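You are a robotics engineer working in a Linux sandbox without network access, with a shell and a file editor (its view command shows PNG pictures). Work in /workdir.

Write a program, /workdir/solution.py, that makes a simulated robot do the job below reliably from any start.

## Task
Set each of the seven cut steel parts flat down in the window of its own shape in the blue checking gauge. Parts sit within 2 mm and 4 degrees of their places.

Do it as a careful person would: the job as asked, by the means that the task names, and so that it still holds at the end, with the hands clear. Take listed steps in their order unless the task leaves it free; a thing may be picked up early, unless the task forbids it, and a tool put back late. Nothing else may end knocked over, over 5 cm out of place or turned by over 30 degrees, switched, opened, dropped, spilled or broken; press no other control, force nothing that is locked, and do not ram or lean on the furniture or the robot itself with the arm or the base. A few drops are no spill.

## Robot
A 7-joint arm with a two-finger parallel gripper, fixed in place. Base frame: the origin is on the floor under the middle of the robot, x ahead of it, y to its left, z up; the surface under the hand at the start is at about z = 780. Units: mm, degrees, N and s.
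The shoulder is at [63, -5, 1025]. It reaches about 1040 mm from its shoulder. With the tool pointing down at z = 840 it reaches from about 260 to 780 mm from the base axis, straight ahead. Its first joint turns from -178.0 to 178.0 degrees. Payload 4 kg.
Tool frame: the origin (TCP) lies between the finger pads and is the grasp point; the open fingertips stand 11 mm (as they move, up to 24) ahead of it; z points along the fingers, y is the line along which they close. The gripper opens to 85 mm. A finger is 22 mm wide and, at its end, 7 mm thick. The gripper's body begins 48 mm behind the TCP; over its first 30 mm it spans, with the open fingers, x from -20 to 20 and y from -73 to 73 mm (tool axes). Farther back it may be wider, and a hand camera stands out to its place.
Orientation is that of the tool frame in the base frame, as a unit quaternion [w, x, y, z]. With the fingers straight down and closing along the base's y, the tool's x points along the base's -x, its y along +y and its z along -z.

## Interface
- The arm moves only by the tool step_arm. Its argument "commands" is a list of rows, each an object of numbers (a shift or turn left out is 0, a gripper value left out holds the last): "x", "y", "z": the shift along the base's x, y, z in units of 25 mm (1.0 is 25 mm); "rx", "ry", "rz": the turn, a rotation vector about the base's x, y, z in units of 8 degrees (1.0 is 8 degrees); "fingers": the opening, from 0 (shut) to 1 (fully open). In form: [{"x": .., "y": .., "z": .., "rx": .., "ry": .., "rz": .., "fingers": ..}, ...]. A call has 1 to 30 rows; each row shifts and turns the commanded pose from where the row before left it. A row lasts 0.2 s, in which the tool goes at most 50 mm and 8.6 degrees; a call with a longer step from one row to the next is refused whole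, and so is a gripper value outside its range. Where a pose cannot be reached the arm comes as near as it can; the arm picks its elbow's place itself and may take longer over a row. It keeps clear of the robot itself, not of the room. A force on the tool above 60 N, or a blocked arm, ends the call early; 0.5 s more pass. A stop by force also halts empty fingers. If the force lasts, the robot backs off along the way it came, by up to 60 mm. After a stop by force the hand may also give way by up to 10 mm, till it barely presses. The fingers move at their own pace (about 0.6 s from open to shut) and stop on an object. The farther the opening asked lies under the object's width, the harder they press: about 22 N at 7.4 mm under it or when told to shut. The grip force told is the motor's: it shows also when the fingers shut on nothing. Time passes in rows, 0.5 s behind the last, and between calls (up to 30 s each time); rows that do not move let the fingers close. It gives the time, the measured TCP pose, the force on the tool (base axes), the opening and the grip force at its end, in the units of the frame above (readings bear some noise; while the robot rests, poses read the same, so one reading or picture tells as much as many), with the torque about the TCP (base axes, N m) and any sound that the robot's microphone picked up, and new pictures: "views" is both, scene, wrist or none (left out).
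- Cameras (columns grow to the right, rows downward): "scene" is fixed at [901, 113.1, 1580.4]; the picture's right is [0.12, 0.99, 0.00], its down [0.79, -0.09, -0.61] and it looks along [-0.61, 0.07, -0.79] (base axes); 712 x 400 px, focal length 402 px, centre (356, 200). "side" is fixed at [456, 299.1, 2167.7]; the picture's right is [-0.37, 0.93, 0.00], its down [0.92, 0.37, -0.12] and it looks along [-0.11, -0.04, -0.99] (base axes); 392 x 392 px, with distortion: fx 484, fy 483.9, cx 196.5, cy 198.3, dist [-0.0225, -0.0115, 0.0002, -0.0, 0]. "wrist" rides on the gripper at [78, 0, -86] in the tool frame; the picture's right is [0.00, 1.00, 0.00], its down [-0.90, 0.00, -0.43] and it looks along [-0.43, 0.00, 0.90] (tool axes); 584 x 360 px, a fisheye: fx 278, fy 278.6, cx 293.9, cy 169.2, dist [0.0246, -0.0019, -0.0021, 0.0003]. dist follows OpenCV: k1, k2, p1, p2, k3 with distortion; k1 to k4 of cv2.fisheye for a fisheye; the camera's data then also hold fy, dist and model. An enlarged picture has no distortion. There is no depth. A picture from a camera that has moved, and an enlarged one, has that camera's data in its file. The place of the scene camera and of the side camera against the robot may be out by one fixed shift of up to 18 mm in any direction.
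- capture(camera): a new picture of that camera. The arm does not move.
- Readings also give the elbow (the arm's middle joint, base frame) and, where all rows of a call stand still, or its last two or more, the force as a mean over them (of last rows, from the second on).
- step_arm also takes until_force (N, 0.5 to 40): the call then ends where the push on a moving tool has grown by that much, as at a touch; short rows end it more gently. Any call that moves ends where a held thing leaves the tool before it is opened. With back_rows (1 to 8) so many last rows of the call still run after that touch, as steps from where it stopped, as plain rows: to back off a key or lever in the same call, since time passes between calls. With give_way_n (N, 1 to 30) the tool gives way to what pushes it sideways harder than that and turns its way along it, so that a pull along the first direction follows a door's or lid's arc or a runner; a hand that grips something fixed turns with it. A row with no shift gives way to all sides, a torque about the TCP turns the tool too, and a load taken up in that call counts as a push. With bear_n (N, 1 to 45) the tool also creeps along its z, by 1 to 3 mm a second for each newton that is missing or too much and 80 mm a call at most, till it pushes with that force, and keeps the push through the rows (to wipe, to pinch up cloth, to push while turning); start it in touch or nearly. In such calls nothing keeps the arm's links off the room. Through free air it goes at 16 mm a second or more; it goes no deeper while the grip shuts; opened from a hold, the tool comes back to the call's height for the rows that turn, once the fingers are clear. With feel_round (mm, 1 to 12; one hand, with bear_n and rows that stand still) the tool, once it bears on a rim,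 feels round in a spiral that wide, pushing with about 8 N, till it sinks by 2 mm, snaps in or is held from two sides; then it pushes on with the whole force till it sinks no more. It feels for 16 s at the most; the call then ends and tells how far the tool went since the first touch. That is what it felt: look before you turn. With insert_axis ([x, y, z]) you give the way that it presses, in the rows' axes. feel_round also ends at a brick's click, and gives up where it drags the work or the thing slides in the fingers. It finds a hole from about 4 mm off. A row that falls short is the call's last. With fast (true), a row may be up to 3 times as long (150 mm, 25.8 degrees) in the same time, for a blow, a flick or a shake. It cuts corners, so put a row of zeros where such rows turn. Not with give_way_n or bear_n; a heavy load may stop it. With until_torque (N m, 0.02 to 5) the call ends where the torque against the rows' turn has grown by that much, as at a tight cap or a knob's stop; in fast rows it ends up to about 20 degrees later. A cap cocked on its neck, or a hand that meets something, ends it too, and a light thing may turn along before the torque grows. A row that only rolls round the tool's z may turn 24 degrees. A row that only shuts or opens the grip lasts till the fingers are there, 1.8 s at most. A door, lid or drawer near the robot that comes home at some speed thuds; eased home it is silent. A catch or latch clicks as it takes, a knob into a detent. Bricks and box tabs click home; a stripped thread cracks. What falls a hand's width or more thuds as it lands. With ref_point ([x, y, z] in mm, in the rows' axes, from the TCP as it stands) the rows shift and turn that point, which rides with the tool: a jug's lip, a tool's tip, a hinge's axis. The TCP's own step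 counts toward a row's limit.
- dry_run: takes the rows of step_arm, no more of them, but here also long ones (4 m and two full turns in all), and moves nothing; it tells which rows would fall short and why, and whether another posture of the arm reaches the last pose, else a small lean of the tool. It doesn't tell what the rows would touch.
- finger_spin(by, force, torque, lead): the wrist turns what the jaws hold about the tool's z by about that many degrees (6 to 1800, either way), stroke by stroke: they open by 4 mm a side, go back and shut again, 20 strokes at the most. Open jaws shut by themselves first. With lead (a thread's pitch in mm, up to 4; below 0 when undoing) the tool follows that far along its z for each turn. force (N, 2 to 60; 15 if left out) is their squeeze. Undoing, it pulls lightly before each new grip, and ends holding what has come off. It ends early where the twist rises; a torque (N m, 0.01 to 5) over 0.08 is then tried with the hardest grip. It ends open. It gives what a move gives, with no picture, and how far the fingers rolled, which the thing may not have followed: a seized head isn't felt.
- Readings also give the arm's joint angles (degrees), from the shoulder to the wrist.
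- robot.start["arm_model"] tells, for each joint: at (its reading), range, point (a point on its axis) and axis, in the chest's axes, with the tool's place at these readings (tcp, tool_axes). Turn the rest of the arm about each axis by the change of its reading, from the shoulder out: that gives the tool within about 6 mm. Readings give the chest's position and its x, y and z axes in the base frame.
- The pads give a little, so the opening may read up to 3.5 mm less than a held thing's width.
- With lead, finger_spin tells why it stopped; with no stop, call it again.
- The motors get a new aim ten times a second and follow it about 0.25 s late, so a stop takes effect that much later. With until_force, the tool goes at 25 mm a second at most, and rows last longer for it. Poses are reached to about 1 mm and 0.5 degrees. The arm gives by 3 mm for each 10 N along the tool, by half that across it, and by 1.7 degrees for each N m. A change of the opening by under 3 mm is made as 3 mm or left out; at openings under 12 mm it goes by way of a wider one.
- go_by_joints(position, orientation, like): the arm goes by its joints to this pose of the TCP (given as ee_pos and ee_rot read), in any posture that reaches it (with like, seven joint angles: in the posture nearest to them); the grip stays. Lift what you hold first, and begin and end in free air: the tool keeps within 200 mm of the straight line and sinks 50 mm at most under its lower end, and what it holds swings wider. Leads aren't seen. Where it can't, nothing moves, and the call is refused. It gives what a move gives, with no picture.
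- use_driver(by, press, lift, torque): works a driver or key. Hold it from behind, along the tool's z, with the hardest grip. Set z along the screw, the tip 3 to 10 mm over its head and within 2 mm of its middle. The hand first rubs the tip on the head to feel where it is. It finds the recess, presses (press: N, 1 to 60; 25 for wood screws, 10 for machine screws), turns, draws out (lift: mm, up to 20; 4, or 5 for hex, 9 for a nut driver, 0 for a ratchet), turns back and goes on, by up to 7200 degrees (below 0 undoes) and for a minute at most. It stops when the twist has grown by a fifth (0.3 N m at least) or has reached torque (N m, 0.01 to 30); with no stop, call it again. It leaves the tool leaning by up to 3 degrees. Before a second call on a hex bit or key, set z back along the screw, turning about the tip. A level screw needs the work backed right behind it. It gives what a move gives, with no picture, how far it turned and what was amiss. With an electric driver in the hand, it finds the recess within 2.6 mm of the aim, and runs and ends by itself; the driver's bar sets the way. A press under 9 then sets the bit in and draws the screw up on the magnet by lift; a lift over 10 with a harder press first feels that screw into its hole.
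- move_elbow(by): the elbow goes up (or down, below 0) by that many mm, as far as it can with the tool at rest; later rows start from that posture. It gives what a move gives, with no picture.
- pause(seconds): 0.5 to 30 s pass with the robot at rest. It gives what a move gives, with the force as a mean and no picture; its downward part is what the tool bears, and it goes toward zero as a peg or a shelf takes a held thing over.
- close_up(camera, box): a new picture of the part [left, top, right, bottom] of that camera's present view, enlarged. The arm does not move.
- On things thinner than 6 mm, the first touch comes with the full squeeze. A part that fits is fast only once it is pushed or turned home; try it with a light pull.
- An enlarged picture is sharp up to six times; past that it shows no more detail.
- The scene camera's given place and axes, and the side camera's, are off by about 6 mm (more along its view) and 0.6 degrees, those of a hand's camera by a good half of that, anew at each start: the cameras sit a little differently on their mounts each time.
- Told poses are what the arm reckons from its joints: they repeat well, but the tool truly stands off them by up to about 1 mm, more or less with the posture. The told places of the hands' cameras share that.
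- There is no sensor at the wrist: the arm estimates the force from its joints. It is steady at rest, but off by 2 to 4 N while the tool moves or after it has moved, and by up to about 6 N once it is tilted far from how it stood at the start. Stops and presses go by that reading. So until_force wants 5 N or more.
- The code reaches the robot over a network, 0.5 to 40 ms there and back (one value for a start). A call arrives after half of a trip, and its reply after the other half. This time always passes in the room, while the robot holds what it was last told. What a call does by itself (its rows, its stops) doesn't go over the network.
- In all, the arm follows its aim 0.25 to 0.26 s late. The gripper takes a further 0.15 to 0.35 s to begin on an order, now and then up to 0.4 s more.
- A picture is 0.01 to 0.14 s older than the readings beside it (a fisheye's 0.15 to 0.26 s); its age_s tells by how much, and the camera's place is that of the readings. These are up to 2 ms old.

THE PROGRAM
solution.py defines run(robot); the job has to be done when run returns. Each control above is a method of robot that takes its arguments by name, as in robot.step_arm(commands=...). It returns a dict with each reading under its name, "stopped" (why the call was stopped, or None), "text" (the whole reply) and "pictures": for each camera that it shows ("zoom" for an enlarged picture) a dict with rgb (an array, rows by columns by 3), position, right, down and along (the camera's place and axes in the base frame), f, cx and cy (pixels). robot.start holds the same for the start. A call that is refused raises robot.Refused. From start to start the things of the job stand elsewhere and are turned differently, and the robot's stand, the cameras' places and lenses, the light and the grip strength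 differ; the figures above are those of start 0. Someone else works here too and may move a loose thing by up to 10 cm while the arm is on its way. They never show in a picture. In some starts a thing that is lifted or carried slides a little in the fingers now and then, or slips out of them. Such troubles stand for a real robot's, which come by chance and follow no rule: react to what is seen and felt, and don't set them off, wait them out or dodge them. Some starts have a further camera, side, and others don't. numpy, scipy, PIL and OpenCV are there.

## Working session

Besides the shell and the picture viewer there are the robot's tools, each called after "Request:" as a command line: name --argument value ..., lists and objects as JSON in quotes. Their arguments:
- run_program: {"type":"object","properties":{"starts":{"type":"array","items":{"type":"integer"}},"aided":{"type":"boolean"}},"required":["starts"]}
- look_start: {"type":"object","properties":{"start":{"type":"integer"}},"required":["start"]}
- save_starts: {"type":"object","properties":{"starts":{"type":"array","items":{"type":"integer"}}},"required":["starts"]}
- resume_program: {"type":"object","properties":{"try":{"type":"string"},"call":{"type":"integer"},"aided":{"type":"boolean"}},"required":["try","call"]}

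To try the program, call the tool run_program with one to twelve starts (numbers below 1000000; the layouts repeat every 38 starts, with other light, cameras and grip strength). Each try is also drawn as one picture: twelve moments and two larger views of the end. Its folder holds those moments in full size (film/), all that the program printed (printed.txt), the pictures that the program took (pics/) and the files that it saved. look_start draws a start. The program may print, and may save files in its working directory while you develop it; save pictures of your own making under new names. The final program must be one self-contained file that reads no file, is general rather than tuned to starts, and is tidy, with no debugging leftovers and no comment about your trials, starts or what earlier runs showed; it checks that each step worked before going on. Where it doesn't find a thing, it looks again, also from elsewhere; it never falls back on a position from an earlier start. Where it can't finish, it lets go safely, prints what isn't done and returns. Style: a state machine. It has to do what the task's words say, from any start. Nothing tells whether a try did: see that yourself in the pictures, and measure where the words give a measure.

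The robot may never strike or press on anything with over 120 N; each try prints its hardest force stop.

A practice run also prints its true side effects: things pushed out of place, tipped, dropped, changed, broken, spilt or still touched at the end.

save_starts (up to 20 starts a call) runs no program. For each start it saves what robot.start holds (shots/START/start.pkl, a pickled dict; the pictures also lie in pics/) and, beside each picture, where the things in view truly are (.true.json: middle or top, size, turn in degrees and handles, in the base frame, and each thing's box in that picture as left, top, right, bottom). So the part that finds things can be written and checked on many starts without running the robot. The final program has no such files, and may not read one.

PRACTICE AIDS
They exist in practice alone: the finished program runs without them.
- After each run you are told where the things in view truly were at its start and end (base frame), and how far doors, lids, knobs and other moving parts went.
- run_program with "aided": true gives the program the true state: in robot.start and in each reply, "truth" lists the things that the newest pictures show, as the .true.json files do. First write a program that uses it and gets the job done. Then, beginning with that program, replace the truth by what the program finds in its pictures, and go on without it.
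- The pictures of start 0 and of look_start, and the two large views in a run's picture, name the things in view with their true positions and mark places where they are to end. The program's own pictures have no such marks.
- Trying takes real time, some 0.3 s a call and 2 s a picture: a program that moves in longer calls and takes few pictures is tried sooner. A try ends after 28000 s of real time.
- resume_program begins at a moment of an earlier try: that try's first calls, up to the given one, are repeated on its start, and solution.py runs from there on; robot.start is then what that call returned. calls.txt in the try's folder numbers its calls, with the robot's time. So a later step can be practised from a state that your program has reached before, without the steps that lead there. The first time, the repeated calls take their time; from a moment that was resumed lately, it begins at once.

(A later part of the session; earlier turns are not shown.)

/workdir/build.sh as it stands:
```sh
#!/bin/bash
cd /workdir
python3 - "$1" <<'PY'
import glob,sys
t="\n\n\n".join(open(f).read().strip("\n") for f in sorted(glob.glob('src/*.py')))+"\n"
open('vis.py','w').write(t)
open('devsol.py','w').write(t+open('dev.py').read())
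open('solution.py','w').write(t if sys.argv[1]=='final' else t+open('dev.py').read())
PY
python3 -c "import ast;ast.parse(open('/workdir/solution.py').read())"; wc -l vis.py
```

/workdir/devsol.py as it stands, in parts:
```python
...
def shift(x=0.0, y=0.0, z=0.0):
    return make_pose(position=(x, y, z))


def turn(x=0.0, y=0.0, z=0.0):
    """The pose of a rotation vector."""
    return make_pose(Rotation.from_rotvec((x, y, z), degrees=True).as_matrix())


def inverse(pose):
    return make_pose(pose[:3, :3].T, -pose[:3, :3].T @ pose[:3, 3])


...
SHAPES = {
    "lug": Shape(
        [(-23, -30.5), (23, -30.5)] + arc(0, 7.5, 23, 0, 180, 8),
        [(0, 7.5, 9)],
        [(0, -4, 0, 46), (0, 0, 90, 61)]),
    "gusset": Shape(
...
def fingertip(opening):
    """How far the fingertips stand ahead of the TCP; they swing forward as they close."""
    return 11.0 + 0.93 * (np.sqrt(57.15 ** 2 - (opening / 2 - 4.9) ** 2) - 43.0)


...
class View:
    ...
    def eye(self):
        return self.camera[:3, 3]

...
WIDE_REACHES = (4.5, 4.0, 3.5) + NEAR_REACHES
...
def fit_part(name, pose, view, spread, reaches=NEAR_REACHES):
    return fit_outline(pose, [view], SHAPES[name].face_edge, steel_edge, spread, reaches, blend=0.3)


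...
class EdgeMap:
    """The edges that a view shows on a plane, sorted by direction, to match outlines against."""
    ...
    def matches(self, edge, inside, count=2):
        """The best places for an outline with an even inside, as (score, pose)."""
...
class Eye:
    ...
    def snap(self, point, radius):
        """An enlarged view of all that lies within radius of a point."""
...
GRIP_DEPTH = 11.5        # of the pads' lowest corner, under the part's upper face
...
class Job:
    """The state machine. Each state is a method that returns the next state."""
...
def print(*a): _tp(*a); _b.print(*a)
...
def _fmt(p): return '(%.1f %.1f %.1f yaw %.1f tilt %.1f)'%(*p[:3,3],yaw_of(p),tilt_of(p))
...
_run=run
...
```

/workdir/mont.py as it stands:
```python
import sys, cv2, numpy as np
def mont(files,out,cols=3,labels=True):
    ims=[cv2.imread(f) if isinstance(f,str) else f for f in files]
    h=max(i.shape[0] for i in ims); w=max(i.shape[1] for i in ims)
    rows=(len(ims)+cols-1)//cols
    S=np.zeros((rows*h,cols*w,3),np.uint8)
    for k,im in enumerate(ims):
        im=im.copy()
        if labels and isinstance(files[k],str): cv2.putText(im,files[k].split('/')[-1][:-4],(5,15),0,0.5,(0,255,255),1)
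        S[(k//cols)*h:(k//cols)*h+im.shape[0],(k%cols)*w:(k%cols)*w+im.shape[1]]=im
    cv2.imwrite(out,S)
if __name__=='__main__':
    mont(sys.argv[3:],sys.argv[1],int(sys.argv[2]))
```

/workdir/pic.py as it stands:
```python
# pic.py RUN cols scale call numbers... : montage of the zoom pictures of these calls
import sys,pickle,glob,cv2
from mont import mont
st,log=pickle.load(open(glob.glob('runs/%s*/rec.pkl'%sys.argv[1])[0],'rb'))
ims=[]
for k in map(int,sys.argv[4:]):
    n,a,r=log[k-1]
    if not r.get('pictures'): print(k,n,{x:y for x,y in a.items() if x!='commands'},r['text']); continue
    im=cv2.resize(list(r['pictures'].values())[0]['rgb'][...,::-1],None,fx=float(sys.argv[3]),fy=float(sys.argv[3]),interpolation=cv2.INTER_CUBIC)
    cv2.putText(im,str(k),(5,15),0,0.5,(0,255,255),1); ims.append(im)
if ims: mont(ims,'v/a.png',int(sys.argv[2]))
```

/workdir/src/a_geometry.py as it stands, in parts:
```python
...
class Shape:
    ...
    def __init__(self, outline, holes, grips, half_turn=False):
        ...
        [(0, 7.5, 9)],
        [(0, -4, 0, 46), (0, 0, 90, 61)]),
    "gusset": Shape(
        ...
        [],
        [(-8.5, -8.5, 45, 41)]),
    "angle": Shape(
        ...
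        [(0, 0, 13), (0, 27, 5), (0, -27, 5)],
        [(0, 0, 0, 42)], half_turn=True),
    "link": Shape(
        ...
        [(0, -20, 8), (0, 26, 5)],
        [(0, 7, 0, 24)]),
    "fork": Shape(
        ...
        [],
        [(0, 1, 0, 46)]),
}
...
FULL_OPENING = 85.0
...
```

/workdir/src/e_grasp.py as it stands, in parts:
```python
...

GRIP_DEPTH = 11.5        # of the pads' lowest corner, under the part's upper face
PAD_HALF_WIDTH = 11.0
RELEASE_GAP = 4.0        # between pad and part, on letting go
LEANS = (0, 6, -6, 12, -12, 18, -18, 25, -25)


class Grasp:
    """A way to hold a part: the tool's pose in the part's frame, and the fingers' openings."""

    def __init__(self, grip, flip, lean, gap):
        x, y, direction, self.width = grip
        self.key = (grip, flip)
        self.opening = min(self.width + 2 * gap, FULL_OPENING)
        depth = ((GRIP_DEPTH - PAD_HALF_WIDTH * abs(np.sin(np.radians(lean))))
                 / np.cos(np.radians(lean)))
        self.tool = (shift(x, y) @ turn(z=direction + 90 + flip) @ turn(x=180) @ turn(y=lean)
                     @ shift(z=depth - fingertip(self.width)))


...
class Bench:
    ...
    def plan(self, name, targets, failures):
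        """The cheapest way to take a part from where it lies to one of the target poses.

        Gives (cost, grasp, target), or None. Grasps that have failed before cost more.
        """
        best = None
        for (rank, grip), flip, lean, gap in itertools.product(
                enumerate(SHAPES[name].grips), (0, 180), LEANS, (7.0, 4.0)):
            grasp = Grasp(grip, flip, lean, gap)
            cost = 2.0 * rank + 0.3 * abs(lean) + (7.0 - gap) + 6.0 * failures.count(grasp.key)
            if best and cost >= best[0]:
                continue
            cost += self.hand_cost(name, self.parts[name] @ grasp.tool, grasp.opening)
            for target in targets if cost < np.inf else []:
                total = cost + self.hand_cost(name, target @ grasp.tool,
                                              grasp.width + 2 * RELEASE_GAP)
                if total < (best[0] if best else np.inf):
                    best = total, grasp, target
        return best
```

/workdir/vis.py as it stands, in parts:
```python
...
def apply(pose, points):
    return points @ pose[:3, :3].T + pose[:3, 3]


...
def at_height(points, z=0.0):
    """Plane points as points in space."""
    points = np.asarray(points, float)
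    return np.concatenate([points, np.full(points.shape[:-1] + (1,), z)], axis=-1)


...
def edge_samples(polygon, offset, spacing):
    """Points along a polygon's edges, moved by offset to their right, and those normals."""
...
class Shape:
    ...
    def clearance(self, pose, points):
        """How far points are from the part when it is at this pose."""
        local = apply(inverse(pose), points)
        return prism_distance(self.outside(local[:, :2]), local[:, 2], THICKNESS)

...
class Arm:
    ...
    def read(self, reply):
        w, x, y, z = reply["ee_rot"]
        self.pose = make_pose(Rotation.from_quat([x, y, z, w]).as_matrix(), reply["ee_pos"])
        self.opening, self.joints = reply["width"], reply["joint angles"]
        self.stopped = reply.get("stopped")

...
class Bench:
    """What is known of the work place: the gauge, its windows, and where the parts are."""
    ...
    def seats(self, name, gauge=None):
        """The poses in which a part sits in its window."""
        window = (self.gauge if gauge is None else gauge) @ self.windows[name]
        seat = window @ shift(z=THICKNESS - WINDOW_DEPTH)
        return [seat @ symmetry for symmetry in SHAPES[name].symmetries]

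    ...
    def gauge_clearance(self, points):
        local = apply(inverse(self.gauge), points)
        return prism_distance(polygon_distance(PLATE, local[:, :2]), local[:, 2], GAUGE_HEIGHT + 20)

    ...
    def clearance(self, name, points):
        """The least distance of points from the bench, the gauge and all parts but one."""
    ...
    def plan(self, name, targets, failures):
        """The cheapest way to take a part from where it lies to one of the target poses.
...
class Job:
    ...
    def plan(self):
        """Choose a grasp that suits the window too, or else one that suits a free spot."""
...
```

```bash
cd /workdir && grep -B8 -A22 "7.6s" runs/011_start49/trace.txt | cut -c1-150; echo; grep -A40 "== check_all" runs/011_start51/trace.txt | cut -c1-150 | head -44
```

```text
   #60 close_up
      fit link (535.3 369.3 813.6 yaw -59.9 tilt 0.0) sup 0.98 vis 1.00
The link is in its window.
== choose link 
== inspect gusset 
   #61 step_arm n=14 t=95 pos [176.9, 471.0, 880.5] j [90, 34, 22, 94, -15, 55, 13] w 84.8 F [0.9, -0.4, 0.4] 
   #62 close_up
      fit gusset (186.0 505.0 804.5 yaw -57.7 tilt 6.1) sup 0.77 vis 1.00
      found gusset (186.0 505.0 805.8 yaw -57.7 tilt 8.2) sup 0.84 vis 1.00 7.6s
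== plan gusset 
== approach gusset grip ((-8.5, -8.5, 45, 41), 0) lean 0 open 55
   #63 step_arm n=6 t=105 pos [170.5, 503.1, 847.1] j [94, 37, 22, 97, -13, 42, 9] w 54.8 F [0.3, -0.1, -0.2] 
   #64 close_up
      fit gusset (185.8 504.8 805.1 yaw -57.6 tilt 8.2) sup 0.99 vis 1.00
== grip gusset 
   #65 step_arm n=8 t=107 pos [173.4, 506.4, 814.8] j [92, 40, 20, 99, -15, 36, 10] w 54.8 F [1.5, -0.5, 2.0] 
   #66 step_arm n=5 t=109 pos [173.5, 506.3, 815.0] j [92, 40, 20, 99, -15, 36, 10] w 41.2 F [1.5, -0.5, 2.0] 
== lift gusset 
   #67 step_arm n=6 t=110 pos [173.1, 506.4, 862.5] j [94, 36, 23, 96, -14, 43, 10] w 41.2 F [0.9, -0.6, -4.1] 
   #68 close_up
      fit gusset (185.4 505.0 852.5 yaw -57.7 tilt 7.8) sup 0.97 vis 0.96
== carry gusset 
   #69 step_arm n=19 t=115 pos [478.6, 417.0, 857.6] j [53, 47, 16, 71, -13, 63, 54] w 41.2 F [-0.2, 0.5, -3.0] 
== line_up gusset 
   #70 close_up
      blue (476.7 364.4 799.5 yaw 134.9 tilt 0.1) sup 1.00 vis 0.36
   #71 close_up
      fit gusset (490.3 417.1 846.9 yaw -45.2 tilt 0.3) sup 0.97 vis 0.95
   #72 step_arm n=7 t=117 pos [478.2, 416.9, 838.1] j [52, 49, 15, 72, -13, 60, 54] w 41.2 F [0.4, 0.5, -2.3] 
   #73 close_up
      fit gusset (489.9 417.0 827.3 yaw -45.3 tilt 0.3) sup 0.98 vis 0.96

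== check_all fork 
   #149 step_arm n=6 t=230 pos [527.0, 385.9, 922.2] j [38, 56, -3, 41, 2, 93, -1] w 85.1 F [0.7, -0.2, -0.1] 
   #150 close_up
      fit angle (445.5 404.7 812.6 yaw 45.0 tilt 0.1) sup 0.89 vis 1.00
      fit fork (583.8 394.0 812.5 yaw -45.1 tilt 0.3) sup 0.73 vis 1.00
      fit link (535.1 439.9 812.6 yaw -59.8 tilt 0.3) sup 0.90 vis 1.00
      fit tee (514.0 335.8 812.5 yaw -154.8 tilt 0.1) sup 0.83 vis 1.00
      fit gusset (489.7 487.9 812.9 yaw -44.6 tilt 0.7) sup 0.95 vis 0.80
      fit flange (378.0 472.1 812.7 yaw 14.9 tilt 0.5) sup 0.87 vis 0.63
   #151 step_arm n=7 t=232 pos [427.8, 484.6, 922.0] j [51, 56, -5, 40, 4, 94, -2] w 85.1 F [-1.0, 0.4, -0.6] 
   #152 close_up
      fit lug (434.7 541.7 812.4 yaw 136.4 tilt 0.3) sup 0.88 vis 1.00
== choose fork 
== inspect fork 
   #153 step_arm n=8 t=235 pos [556.5, 373.1, 885.7] j [36, 50, -3, 58, 2, 72, -1] w 85.1 F [-1.7, 0.9, -1.1] 
   #154 close_up
      fit fork (584.4 395.5 816.9 yaw -45.0 tilt 2.3) sup 0.92 vis 1.00
== plan fork 
== approach fork grip ((0, 1, 0, 46), 0) lean 0 open 60
   #155 step_arm n=6 t=236 pos [583.4, 396.9, 858.5] j [37, 56, -3, 50, 5, 73, 5] w 60.5 F [-0.1, 2.5, -1.0] 
   #156 close_up
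      fit fork (583.6 394.0 812.8 yaw -45.1 tilt 0.3) sup 0.98 vis 1.00
== choose fork 
== check_all fork 
   #157 step_arm n=7 t=239 pos [527.2, 385.4, 922.2] j [38, 56, -3, 41, 2, 93, -1] w 85.1 F [0.6, 0.8, -0.1] 
   #158 close_up
      fit angle (445.8 404.6 812.6 yaw 45.0 tilt 0.1) sup 0.89 vis 1.00
      fit fork (583.9 393.8 812.8 yaw -45.0 tilt 0.3) sup 0.79 vis 1.00
      fit link (535.2 439.9 812.6 yaw -59.7 tilt 0.3) sup 0.91 vis 1.00
      fit tee (514.2 335.8 812.5 yaw -154.8 tilt 0.1) sup 0.84 vis 1.00
      fit gusset (490.0 487.8 812.9 yaw -44.6 tilt 0.7) sup 0.95 vis 0.82
      fit flange (378.3 471.9 812.7 yaw 15.2 tilt 0.5) sup 0.86 vis 0.65
   #159 step_arm n=7 t=241 pos [428.0, 484.9, 922.1] j [51, 57, -6, 39, 4, 95, -2] w 85.1 F [-0.5, 0.4, 0.0] 
   #160 close_up
      fit lug (434.6 541.6 812.4 yaw 136.4 tilt 0.3) sup 0.84 vis 1.00
== finish fork 
   #161 step_arm n=3 t=242 pos [428.0, 484.6, 929.9] j [51, 56, -5, 38, 4, 96, -2] w 85.1 F [-0.1, 1.4, -0.7] 
All seven parts are in the gauge.
cpu 9 s, calls 161
```

```bash
cd /workdir && cat > stats.py <<'E'
import re,sys,glob,collections,numpy as np
st=collections.defaultdict(list)
for f in sorted(sum([glob.glob('runs/%s*/trace.txt'%p) for p in sys.argv[1:]],[])):
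    state=None;name=None
    for l in open(f):
        if l.startswith('=='): t=l.split(); state=t[1]; name=t[2] if len(t)>2 else None
        m=re.match(r'\s+(fit|found) (\w+) \((\S+) (\S+) (\S+) yaw (\S+) tilt (\S+)\) sup (\S+) vis (\S+)',l)
        if m and (m[2]==name or state in('check_all','search')): st[state,m[1]].append((float(m[8]),float(m[9]),float(m[7]),float(m[5]),m[2],f.split('/')[1]))
        m=re.match(r'\s+blue .* sup (\S+) vis (\S+)',l)
        if m and state=='line_up': st[state,'blue'].append((float(m[1]),float(m[2]),0,0,name,f.split('/')[1]))
for k,v in st.items():
    a=np.array([x[:4] for x in v]); print(k,len(v),'sup pct',np.percentile(a[:,0],[0,2,10,50]).round(2),'vis',np.percentile(a[:,1],[0,2,10,50]).round(2),'tilt',np.percentile(a[:,2],[50,90,100]).round(1),'z',np.percentile(a[:,3],[0,50,100]).round(1))
    print('     worst',[(x[0],x[4],x[5][4:]) for x in sorted(v)[:5]])
E
python3 stats.py 011
```

```text
('search', 'found') 81 sup pct [0.83 0.85 0.9  0.95] vis [1. 1. 1. 1.] tilt [ 2.8  5.7 12.3] z [799.3 807.  815.7]
     worst [(0.83, 'link', 'start45'), (0.85, 'link', 'start52'), (0.85, 'gusset', 'start42'), (0.86, 'link', 'start53'), (0.86, 'gusset', 'start53')]
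('inspect', 'fit') 90 sup pct [0.12 0.5  0.92 0.96] vis [1. 1. 1. 1.] tilt [ 2.   4.  12.5] z [795.5 805.8 816.9]
     worst [(0.12, 'angle', 'start45'), (0.16, 'flange', 'start48'), (0.6, 'fork', 'start48'), (0.77, 'gusset', 'start49'), (0.85, 'gusset', 'start53')]
('approach', 'fit') 90 sup pct [0.96 0.97 0.98 0.99] vis [0.8  0.8  0.81 1.  ] tilt [ 0.2  0.5 11.6] z [803.7 805.2 812.8]
     worst [(0.96, 'lug', 'start44'), (0.97, 'tee', 'start45'), (0.97, 'angle', 'start40'), (0.97, 'flange', 'start48'), (0.97, 'tee', 'start49')]
('lift', 'fit') 85 sup pct [0.9  0.91 0.92 0.96] vis [0.62 0.62 0.73 1.  ] tilt [ 0.2  0.5 11.7] z [845.6 847.3 853.6]
     worst [(0.9, 'angle', 'start52'), (0.9, 'tee', 'start44'), (0.91, 'angle', 'start45'), (0.91, 'link', 'start49'), (0.91, 'fork', 'start41')]
('line_up', 'blue') 84 sup pct [0.99 0.99 0.99 1.  ] vis [0.17 0.22 0.27 0.33] tilt [0. 0. 0.] z [0. 0. 0.]
     worst [(0.99, 'lug', 'start48'), (0.99, 'flange', 'start48'), (0.99, 'lug', 'start41'), (0.99, 'lug', 'start52'), (0.99, 'lug', 'start40')]
('line_up', 'fit') 187 sup pct [0.71 0.87 0.92 0.96] vis [0.62 0.62 0.73 1.  ] tilt [0.3 0.5 5.5] z [826.8 828.5 854. ]
     worst [(0.71, 'angle', 'start49'), (0.85, 'link', 'start44'), (0.85, 'link', 'start46'), (0.86, 'tee', 'start52'), (0.87, 'tee', 'start52')]
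('insert', 'fit') 84 sup pct [0.82 0.9  0.92 0.96] vis [0.62 0.62 0.73 1.  ] tilt [0.2 0.4 0.7] z [812.3 813.2 813.9]
     worst [(0.82, 'tee', 'start45'), (0.89, 'tee', 'start48'), (0.9, 'tee', 'start53'), (0.91, 'angle', 'start49'), (0.91, 'tee', 'start44')]
('release', 'fit') 84 sup pct [0.94 0.96 0.97 0.98] vis [0.75 0.76 0.8  1.  ] tilt [0.2 0.5 1.1] z [812.1 813.  813.7]
     worst [(0.94, 'flange', 'start49'), (0.95, 'flange', 'start44'), (0.96, 'flange', 'start40'), (0.96, 'fork', 'start44'), (0.96, 'flange', 'start41')]
('check_all', 'fit') 91 sup pct [0.73 0.82 0.87 0.93] vis [0.63 0.66 0.81 1.  ] tilt [0.2 0.5 1. ] z [812.1 813.  813.7]
     worst [(0.73, 'fork', 'start51'), (0.79, 'fork', 'start51'), (0.83, 'tee', 'start51'), (0.84, 'tee', 'start40'), (0.84, 'tee', 'start51')]
('inspect', 'found') 4 sup pct [0.84 0.85 0.87 0.96] vis [1. 1. 1. 1.] tilt [3.6 7.6 8.2] z [804.  805.8 806.7]
     worst [(0.84, 'gusset', 'start49'), (0.95, 'flange', 'start48'), (0.98, 'fork', 'start48'), (0.98, 'angle', 'start45')]
```

```bash
cd /workdir && grep -A26 "== lift angle" runs/011_start49/trace.txt | cut -c1-150; echo; python3 - <<'E'
import re,glob
for f in sorted(glob.glob('/workdir/runs/01[01]*/trace.txt')+glob.glob('/workdir/runs/010*/printed.txt')):
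    state=None; cur=[]
    for l in list(open(f))+['== end x']:
        if l.startswith('=='):
            if state=='line_up' and (len(cur)>2 or cur[0][3]>1.2): print(f.split('/')[3],name,cur)
            t=l.split(); state=t[1]; name=t[2] if len(t)>2 else None; cur=[]
        m=re.match(r'\s+(fit|found) (\w+) \((\S+) (\S+) (\S+) yaw (\S+) tilt (\S+)\) sup (\S+) vis (\S+)',l)
        if m: cur.append((float(m[3]),float(m[4]),float(m[6]),float(m[7]),float(m[8])))
E
```

```text
== lift angle 
   #85 step_arm n=6 t=135 pos [606.3, 197.0, 859.7] j [37, 49, 34, 73, -27, 66, 10] w 22.0 F [0.4, -1.0, -3.9] 
   #86 close_up
      fit angle (606.9 185.3 847.6 yaw -78.8 tilt 0.0) sup 0.96 vis 0.73
== carry angle 
   #87 step_arm n=19 t=140 pos [436.3, 325.9, 860.0] j [42, 36, 2, 92, -2, 52, 95] w 22.0 F [1.7, 0.2, -2.5] 
== line_up angle 
   #88 close_up
      blue (476.9 364.1 799.3 yaw 134.9 tilt 0.1) sup 1.00 vis 0.31
   #89 close_up
      fit angle (446.8 331.9 845.3 yaw 45.1 tilt 1.6) sup 0.71 vis 0.73
   #90 step_arm n=7 t=142 pos [435.7, 326.4, 843.6] j [41, 38, 2, 91, -2, 52, 96] w 22.0 F [0.1, 0.8, -2.5] 
   #91 close_up
      fit angle (445.2 332.8 826.9 yaw 44.2 tilt 5.5) sup 0.95 vis 0.73
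   #92 step_arm n=4 t=144 pos [435.1, 327.8, 844.9] j [47, 38, 5, 93, 2, 50, 90] w 22.0 F [-0.1, -0.3, -3.5] 
   #93 close_up
      fit angle (445.9 333.4 828.7 yaw 44.4 tilt 0.2) sup 0.95 vis 0.73
== insert angle 
   #94 step_arm n=11 t=147 pos [435.3, 327.7, 829.5] j [46, 39, 4, 94, 2, 47, 90] w 22.0 F [0.0, 0.3, -1.7] stopped in row 11: the force on the tool c
   #95 close_up
      fit angle (446.0 333.4 813.5 yaw 44.4 tilt 0.1) sup 0.91 vis 0.73
== release angle 
   #96 step_arm n=5 t=149 pos [435.3, 327.7, 829.5] j [46, 39, 4, 94, 2, 47, 90] w 29.5 F [0.2, 0.3, 0.9] 
   #97 step_arm n=7 t=151 pos [435.1, 327.7, 874.6] j [46, 35, 4, 91, 3, 54, 90] w 29.5 F [0.7, -0.8, -0.2] 
   #98 close_up
      fit angle (445.8 333.3 813.6 yaw 44.5 tilt 0.2) sup 0.99 vis 0.83
The angle is in its window.

010_start1 lug [(469.3, 506.4, 135.0, 0.6, 0.95), (468.8, 505.5, 135.0, 0.5, 0.96), (469.8, 506.0, 135.1, 0.5, 0.95)]
010_start1 angle [(480.7, 367.8, 45.3, 0.6, 0.96), (481.5, 368.0, 45.3, 0.4, 0.98), (481.4, 368.3, 45.2, 0.5, 0.9)]
010_start22 tee [(549.6, 157.8, -154.6, 0.3, 0.98), (549.9, 158.6, -154.6, 0.4, 0.97), (548.8, 159.3, -154.6, 0.1, 0.99)]
010_start25 lug [(365.3, 471.3, 134.9, 0.1, 0.96), (365.1, 471.3, 134.9, 0.1, 0.96), (365.1, 471.3, 134.9, 0.1, 0.96)]
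010_start25 fork [(513.4, 323.6, -45.0, 1.4, 0.97), (513.6, 324.0, -45.0, 0.2, 0.97)]
010_start25 link [(463.9, 368.8, -59.4, 4.0, 0.96), (465.6, 369.5, -59.7, 0.7, 0.96), (465.1, 369.2, -59.7, 0.7, 0.94)]
010_start25 flange [(307.3, 400.6, 14.9, 0.1, 0.95), (307.3, 401.8, 14.9, 0.1, 0.94), (307.3, 401.8, 14.9, 0.1, 0.94)]
010_start34 gusset [(454.6, 522.8, -45.3, 0.3, 0.97), (454.1, 522.3, -45.1, 0.9, 0.95), (454.3, 522.5, -45.0, 0.6, 0.95)]
010_start34 tee [(478.5, 370.9, -155.3, 0.4, 0.9), (478.5, 370.8, -155.4, 0.1, 0.93), (478.5, 370.9, -155.4, 0.2, 0.93), (479.0, 372.4, -155.4, 0.2, 0.91)]
010_start34 fork [(549.4, 429.8, -45.5, 0.5, 0.94), (549.0, 429.7, -45.5, 0.2, 0.92), (548.2, 429.3, -45.5, 0.3, 0.95)]
010_start5 link [(501.4, 262.1, -59.7, 0.1, 0.86), (501.0, 262.3, -60.1, 0.4, 0.97), (501.1, 262.3, -60.1, 0.4, 0.94), (499.4, 262.0, -60.1, 0.5, 0.94)]
010_start9 flange [(378.1, 259.0, -165.1, 0.2, 0.98), (378.7, 259.0, -165.1, 0.2, 0.96), (378.8, 259.0, -165.1, 0.2, 0.95), (378.0, 260.0, -165.1, 0.2, 0.97)]
010_start9 tee [(514.6, 124.2, -154.8, 0.2, 0.95), (514.7, 124.8, -154.7, 0.3, 0.92), (514.5, 123.6, -154.7, 0.2, 0.95), (513.7, 124.7, -154.7, 0.2, 0.96)]
010_start9 link [(535.6, 228.5, -59.9, 2.5, 0.98), (535.1, 228.5, -59.9, 0.2, 0.98)]
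011_start40 gusset [(488.9, 417.3, -44.7, 0.3, 0.98), (489.5, 416.1, -45.2, 0.4, 0.94), (489.6, 416.0, -45.2, 0.9, 0.98)]
011_start41 lug [(328.9, 435.0, 134.9, 0.4, 0.94), (329.1, 435.1, 134.9, 0.3, 0.96), (329.1, 435.1, 134.9, 0.2, 0.94)]
011_start41 angle [(339.4, 298.6, 44.8, 0.1, 0.94), (339.1, 297.7, 44.8, 0.1, 0.93), (340.1, 297.6, 44.9, 0.1, 0.93)]
011_start42 tee [(477.9, 158.9, -155.1, 0.4, 0.95), (478.1, 160.5, -155.2, 0.4, 0.96), (478.6, 159.5, -155.2, 0.2, 0.97)]
011_start42 angle [(410.5, 226.1, 44.5, 0.4, 0.97), (410.8, 225.9, 44.6, 0.3, 0.97), (410.8, 226.0, 44.5, 0.2, 0.94)]
011_start42 gusset [(455.4, 309.4, -45.3, 0.3, 0.94), (454.5, 309.3, -45.2, 0.3, 0.97), (454.1, 310.3, -45.3, 0.3, 0.96)]
011_start44 flange [(306.8, 402.0, 14.6, 0.1, 0.94), (307.5, 400.9, 14.6, 0.3, 0.98), (307.6, 400.9, 14.6, 0.2, 0.98)]
011_start46 flange [(341.3, 364.4, -164.8, 0.5, 0.97), (342.0, 364.3, -164.9, 0.3, 0.95), (342.7, 364.9, -164.8, 0.3, 0.96)]
011_start46 tee [(479.0, 230.0, -154.9, 3.5, 0.92), (478.2, 230.8, -154.9, 0.5, 0.95)]
011_start48 lug [(471.1, 435.9, 135.2, 0.2, 0.96), (470.6, 436.2, 135.2, 0.1, 0.95), (470.6, 436.2, 135.2, 0.1, 0.95)]
011_start49 angle [(446.8, 331.9, 45.1, 1.6, 0.71), (445.2, 332.8, 44.2, 5.5, 0.95), (445.9, 333.4, 44.4, 0.2, 0.95)]
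011_start49 tee [(513.3, 265.0, -154.7, 0.7, 0.95), (513.5, 265.7, -155.2, 0.3, 0.92), (514.3, 265.3, -155.2, 0.3, 0.93)]
011_start49 flange [(378.2, 402.2, -164.7, 0.2, 0.95), (378.9, 400.6, -164.8, 0.3, 0.95), (377.8, 401.0, -164.8, 0.2, 0.95)]
011_start50 fork [(512.6, 321.1, -45.2, 0.3, 0.98), (513.8, 321.7, -45.2, 0.2, 0.98), (512.9, 323.0, -45.2, 0.2, 0.97)]
011_start51 lug [(434.5, 541.7, 135.3, 0.6, 0.96), (434.6, 542.2, 135.3, 0.5, 0.97), (434.6, 542.2, 135.3, 0.5, 0.96), (434.5, 541.2, 135.3, 0.5, 0.97)]
011_start51 angle [(446.1, 404.1, 44.8, 0.2, 0.95), (445.2, 404.0, 44.8, 0.3, 0.98), (445.3, 404.0, 44.8, 0.3, 0.97)]
011_start52 gusset [(453.3, 310.4, -44.9, 0.6, 0.95), (453.2, 310.6, -44.9, 0.5, 0.97), (453.2, 310.6, -44.9, 0.5, 0.98)]
011_start52 link [(499.9, 263.1, -59.7, 0.4, 0.95), (499.8, 263.6, -59.8, 0.4, 0.95), (499.8, 263.5, -59.7, 0.4, 0.97)]
011_start53 link [(570.5, 333.0, -60.2, 0.1, 0.95), (569.2, 333.3, -60.2, 0.5, 0.94), (569.9, 334.2, -60.2, 0.5, 0.96)]
```

```bash
cd /workdir && python3 pic.py 011_start49 3 0.8 86 89 91 93 95 98
```

```text
(no output)
```

View /workdir/v/a.png

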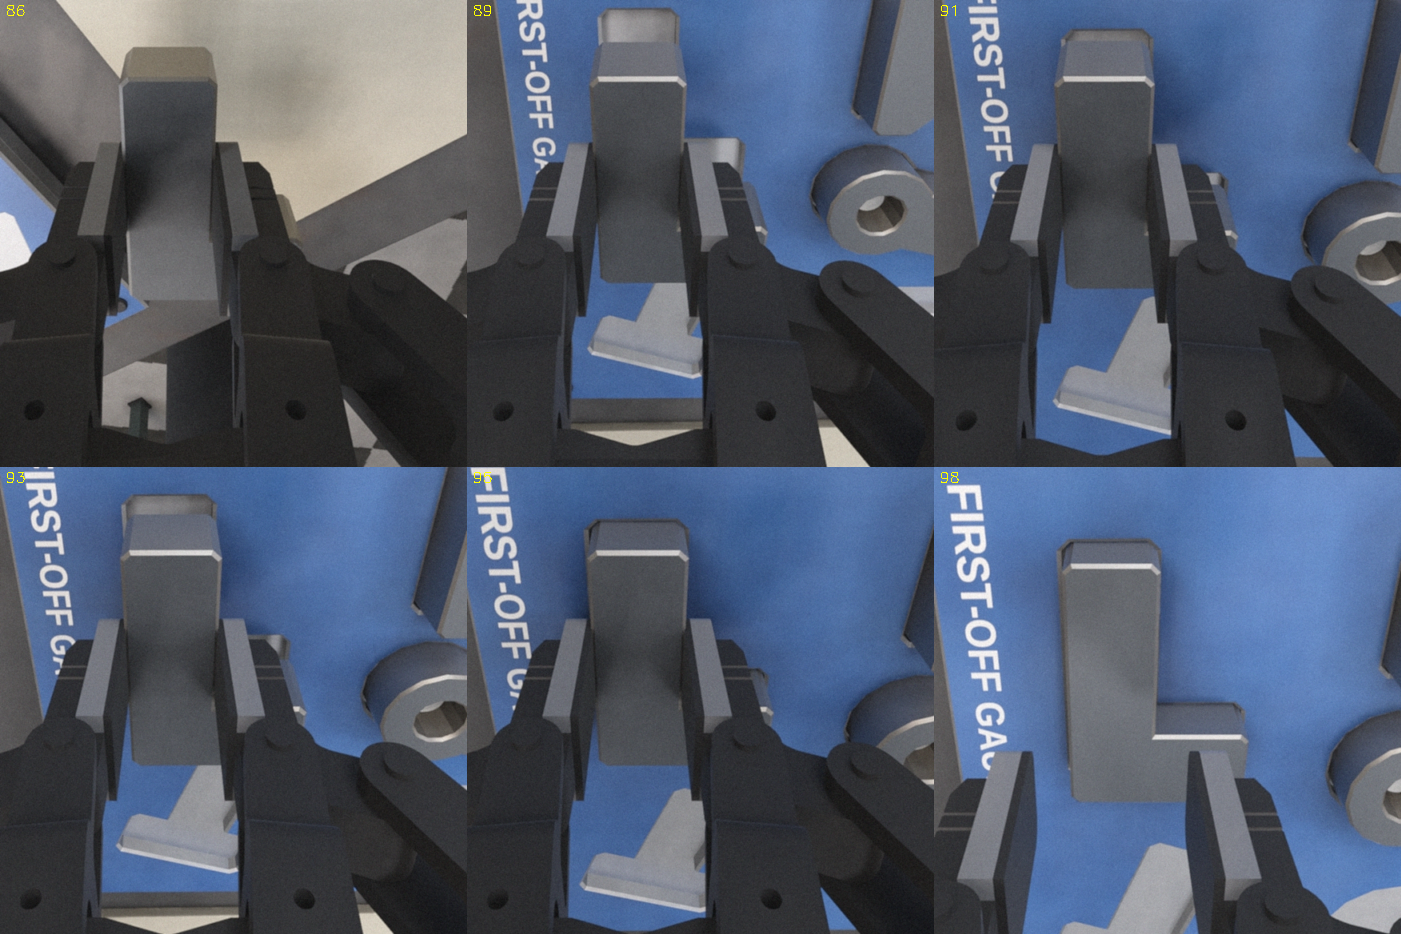

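```bash
cd /workdir && cat > t6.py <<'E'
import devsol as D, replay, glob, numpy as np, time
from devsol import *
class Stop(BaseException): pass
def grab(run,call,fn):
    r=replay.R(glob.glob('runs/%s*/rec.pkl'%run)[0])
    orig=D.Job.measure_held
    def mh(s):
        if r.k==call-1: fn(s); raise Stop()
        return orig(s)
    D.Job.measure_held=mh
    try: D._run(r)
    except Stop: pass
    D.Job.measure_held=orig
def fn(s):
    view=s.eye.snap((s.arm.pose @ s.held)[:3, 3], 52); pose=view.tool@s.held
    pads = view.tool @ shift(z=fingertip(s.grasp.width) - GRIP_DEPTH / 2)
    for slide in (0,4,8):
        for tip in (0,-6,6,-12,12):
            t=time.time()
            p=pads @ shift(z=slide) @ turn(y=tip) @ inverse(pads) @ pose
            f=fit_part(s.name,p,view,(8,8,4,5,5,5),WIDE_REACHES)
            print(slide,tip,D._fmt(f.pose),round(f.support,2),round(f.visible,2),round(time.time()-t,3))
    planes = [pads @ shift(z=slide) @ turn(y=tip) @ inverse(pads) @ pose for slide in (0, 6) for tip in (0, -15, 15, -30, 30)]
    sh=SHAPES[s.name]
    for p in planes:
        for sc,q in EdgeMap(view,p,25).matches(sh.face_edge,sh.face_inside): print(round(sc,2),D._fmt(q))
grab('011_start49',89,fn)
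E
python3 t6.py
```

```text
The lug has slipped from the fingers.
The lug is in its window.
The link is in its window.
The gusset is in its window.
0 0 (446.3 332.3 843.5 yaw 44.6 tilt 4.3) 0.95 0.73 0.039
0 -6 (447.5 331.2 846.9 yaw 46.7 tilt 10.3) 0.68 0.72 0.031
0 6 (446.3 332.4 843.5 yaw 44.6 tilt 4.3) 0.95 0.73 0.031
0 -12 (447.5 331.3 847.3 yaw 47.0 tilt 11.0) 0.68 0.72 0.033
0 12 (446.2 332.4 843.5 yaw 44.6 tilt 4.3) 0.95 0.73 0.03
4 0 (446.3 332.3 843.4 yaw 44.6 tilt 4.3) 0.95 0.73 0.035
4 -6 (446.3 332.3 843.4 yaw 44.6 tilt 4.3) 0.95 0.73 0.035
4 6 (446.3 332.3 843.4 yaw 44.6 tilt 4.3) 0.95 0.73 0.029
4 -12 (447.6 331.2 847.0 yaw 46.9 tilt 10.9) 0.68 0.72 0.032
4 12 (446.3 332.3 843.5 yaw 44.6 tilt 4.3) 0.95 0.73 0.03
8 0 (446.3 332.3 843.4 yaw 44.6 tilt 4.3) 0.95 0.73 0.028
8 -6 (446.3 332.3 843.4 yaw 44.6 tilt 4.3) 0.95 0.73 0.029
8 6 (446.3 332.3 843.4 yaw 44.6 tilt 4.3) 0.95 0.73 0.029
8 -12 (441.2 337.3 843.1 yaw 45.9 tilt 8.4) 0.82 0.71 0.027
8 12 (446.3 332.3 843.4 yaw 44.6 tilt 4.3) 0.95 0.73 0.028
0.48 (440.5 338.2 847.9 yaw 44.7 tilt 0.1)
0.42 (427.6 317.0 847.9 yaw -140.3 tilt 0.1)
0.47 (437.5 341.2 845.4 yaw 44.7 tilt 15.1)
0.47 (445.6 333.0 848.5 yaw 44.7 tilt 15.1)
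0.44 (425.6 319.0 848.8 yaw -135.4 tilt 14.9)
0.38 (450.9 327.6 845.7 yaw 39.8 tilt 14.9)
0.54 (424.6 320.1 846.4 yaw -135.2 tilt 30.1)
0.5 (445.3 333.3 849.5 yaw 44.8 tilt 30.1)
0.37 (462.3 316.1 834.3 yaw 44.6 tilt 29.9)
0.31 (438.5 340.1 853.7 yaw 44.6 tilt 29.9)
0.57 (428.7 316.0 841.9 yaw -135.3 tilt 0.1)
0.46 (445.7 332.8 841.9 yaw 44.7 tilt 0.1)
0.59 (430.6 314.0 843.3 yaw -135.3 tilt 15.1)
0.48 (442.6 336.0 841.4 yaw 44.7 tilt 15.1)
0.46 (456.0 322.5 837.8 yaw 44.6 tilt 14.9)
0.41 (439.9 304.6 837.3 yaw -135.4 tilt 14.9)
0.53 (432.8 311.8 847.2 yaw -135.2 tilt 30.1)
0.52 (438.0 340.7 837.4 yaw 44.8 tilt 30.1)
0.39 (420.5 324.2 848.4 yaw -135.4 tilt 29.9)
0.36 (437.6 341.0 848.5 yaw 44.6 tilt 29.9)
```

```bash
cd /workdir && cat > t7.py <<'E'
# Monte Carlo: how often is there no grasp for a part that lies flat on/next to the gauge?
import sys,time,collections
from vis import *
rng=np.random.default_rng(0)
W={'lug':(-105,45.5,180),'gusset':(-28,46,0),'link':(38,44,-15),'fork':(105,46,0),'angle':(0,-44,90),'flange':(-96,-44,60),'tee':(96,-44,-110)}
def trial(name,kind):
    b=Bench(); b.gauge=shift(440,330,799)@turn(z=-45)
    b.windows={n:shift(x,y)@turn(z=a) for n,(x,y,a) in W.items()}
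    for n in SHAPES:
        if n!=name: b.parts[n]=b.seats(n)[0]; b.seated.add(n)
    rim=at_height(edge_samples(SHAPES[name].outline,0,3)[0][:,:2],-19)
    for _ in range(3000):
        if kind=='on': p=b.gauge@shift(rng.uniform(-140,140),rng.uniform(-90,90),20)@turn(z=rng.uniform(0,360))
        else: p=b.gauge@shift(rng.choice([-1,1])*rng.uniform(165,195),rng.uniform(-90,90),1)@turn(z=rng.uniform(0,360))
        pts=apply(p,rim)
        c=min([b.gauge_clearance(pts).min()]+[SHAPES[o].clearance(q,pts).min() for o,q in b.parts.items()])
        if 0<c<(8 if kind!='on' else 99): break
    else: return None
    b.parts[name]=p
    rest=[shift(600,130,805)@turn(z=y) for y in range(0,360,60)]
    if b.plan(name,b.seats(name),[]): return 'direct'
    return 'aside' if b.plan(name,rest,[]) else 'none'
for kind in ('on','beside'):
    for name in SHAPES:
        t=time.time(); print(kind,name,dict(collections.Counter(trial(name,kind) for _ in range(25))),'%.1f'%(time.time()-t),flush=True)
E
python3 t7.py
```

```text
on lug {'direct': 25} 0.7
on gusset {'direct': 24, 'none': 1} 0.3
on angle {'direct': 25} 0.5
on tee {'direct': 25} 0.6
on flange {'direct': 20, 'none': 5} 0.5
on link {'direct': 22, 'none': 3} 0.5
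on fork {'direct': 22, 'none': 3} 0.4
beside lug {'direct': 25} 0.6
beside gusset {'direct': 12, 'none': 13} 0.6
beside angle {'direct': 25} 0.3
beside tee {'direct': 25} 0.4
beside flange {'none': 10, 'direct': 15} 0.5
beside link {'direct': 21, 'none': 4} 0.4
beside fork {'direct': 19, 'none': 6} 0.4
```

```bash
cd /workdir && python3 - <<'E'
s=open('src/a_geometry.py').read()
s=s.replace("[(0, -4, 0, 46), (0, 0, 90, 61)]),","[(0, -4, 0, 46), (0, 0, 90, 61), (0, -17, 0, 46)]),")
s=s.replace("[(-8.5, -8.5, 45, 41)]),","[(-8.5, -8.5, 45, 41), (0, -16, 0, 60), (-16, 0, 90, 60)]),")
s=s.replace("[(0, 0, 0, 42)], half_turn=True),","[(0, 0, 0, 42), (0, 0, 26, 45.6), (0, 0, -26, 45.6), (0, 0, 90, 76)], half_turn=True),")
s=s.replace("[(0, 7, 0, 24)]),","[(0, 7, 0, 24), (0, 18, 0, 24), (0, -20, 11, 35.3), (0, -20, -11, 35.3), (0, 0, 90, 76)]),")
s=s.replace("[(0, 1, 0, 46)]),","[(0, 1, 0, 46), (0, 0, 90, 64), (0, 16, 0, 46), (0, -10, 0, 46)]),")
open('src/a_geometry.py','w').write(s)
s=open('src/e_grasp.py').read()
s=s.replace('''GRIP_DEPTH = 11.5        # of the pads' lowest corner, under the part's upper face
''','''GRIP_DEPTH = 11.5        # of the pads' lowest corner, under the part's upper face
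SHALLOW_DEPTH = 5.0      # the same, where things stand close beside the part
''')
s=s.replace('''LEANS = (0, 6, -6, 12, -12, 18, -18, 25, -25)
''','''STYLES = ([(lean, GRIP_DEPTH) for lean in (0, 6, -6, 12, -12, 18, -18, 25, -25)]
          + [(lean, SHALLOW_DEPTH) for lean in (0, 6, -6)])
''')
s=s.replace('''    def __init__(self, grip, flip, lean, gap):
        x, y, direction, self.width = grip
        self.key = (grip, flip)
        self.opening = min(self.width + 2 * gap, FULL_OPENING)
        depth = ((GRIP_DEPTH - PAD_HALF_WIDTH * abs(np.sin(np.radians(lean))))
                 / np.cos(np.radians(lean)))
        self.tool = (shift(x, y) @ turn(z=direction + 90 + flip) @ turn(x=180) @ turn(y=lean)
                     @ shift(z=depth - fingertip(self.width)))
''','''    def __init__(self, grip, flip, lean, depth, gap):
        x, y, direction, self.width = grip
        self.key = (grip, flip)
        self.opening = min(self.width + 2 * gap, FULL_OPENING)
        angle = np.radians(abs(lean))
        advance = (depth - PAD_HALF_WIDTH * np.sin(angle)) / np.cos(angle)
        self.tool = (shift(x, y) @ turn(z=direction + 90 + flip) @ turn(x=180) @ turn(y=lean)
                     @ shift(z=advance - fingertip(self.width)))
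''')
s=s.replace('''        for (rank, grip), flip, lean, gap in itertools.product(
                enumerate(SHAPES[name].grips), (0, 180), LEANS, (7.0, 4.0)):
            grasp = Grasp(grip, flip, lean, gap)
            cost = 2.0 * rank + 0.3 * abs(lean) + (7.0 - gap) + 6.0 * failures.count(grasp.key)
''','''        for (rank, grip), flip, (lean, depth), gap in itertools.product(
                enumerate(SHAPES[name].grips), (0, 180), STYLES, (7.0, 4.0)):
            grasp = Grasp(grip, flip, lean, depth, gap)
            cost = (5.0 * min(rank, 1) + rank + 0.3 * abs(lean) + 2.0 * (GRIP_DEPTH - depth)
                    + (7.0 - gap) + 6.0 * failures.count(grasp.key))
''')
open('src/e_grasp.py','w').write(s)
E
./build.sh dev && sed -i 's/range(25)/range(60)/' t7.py && python3 t7.py
```

```text
1269 vis.py
on lug {'direct': 60} 1.6
on gusset {'direct': 60} 2.0
on angle {'direct': 60} 1.0
on tee {'direct': 60} 0.8
on flange {'direct': 60} 1.4
on link {'direct': 60} 2.9
on fork {'direct': 60} 1.2
beside lug {'direct': 60} 2.0
beside gusset {'direct': 60} 2.3
beside angle {'direct': 60} 1.2
beside tee {'direct': 60} 1.1
beside flange {'direct': 60} 2.6
beside link {'direct': 60} 2.6
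beside fork {'direct': 60} 1.4
```

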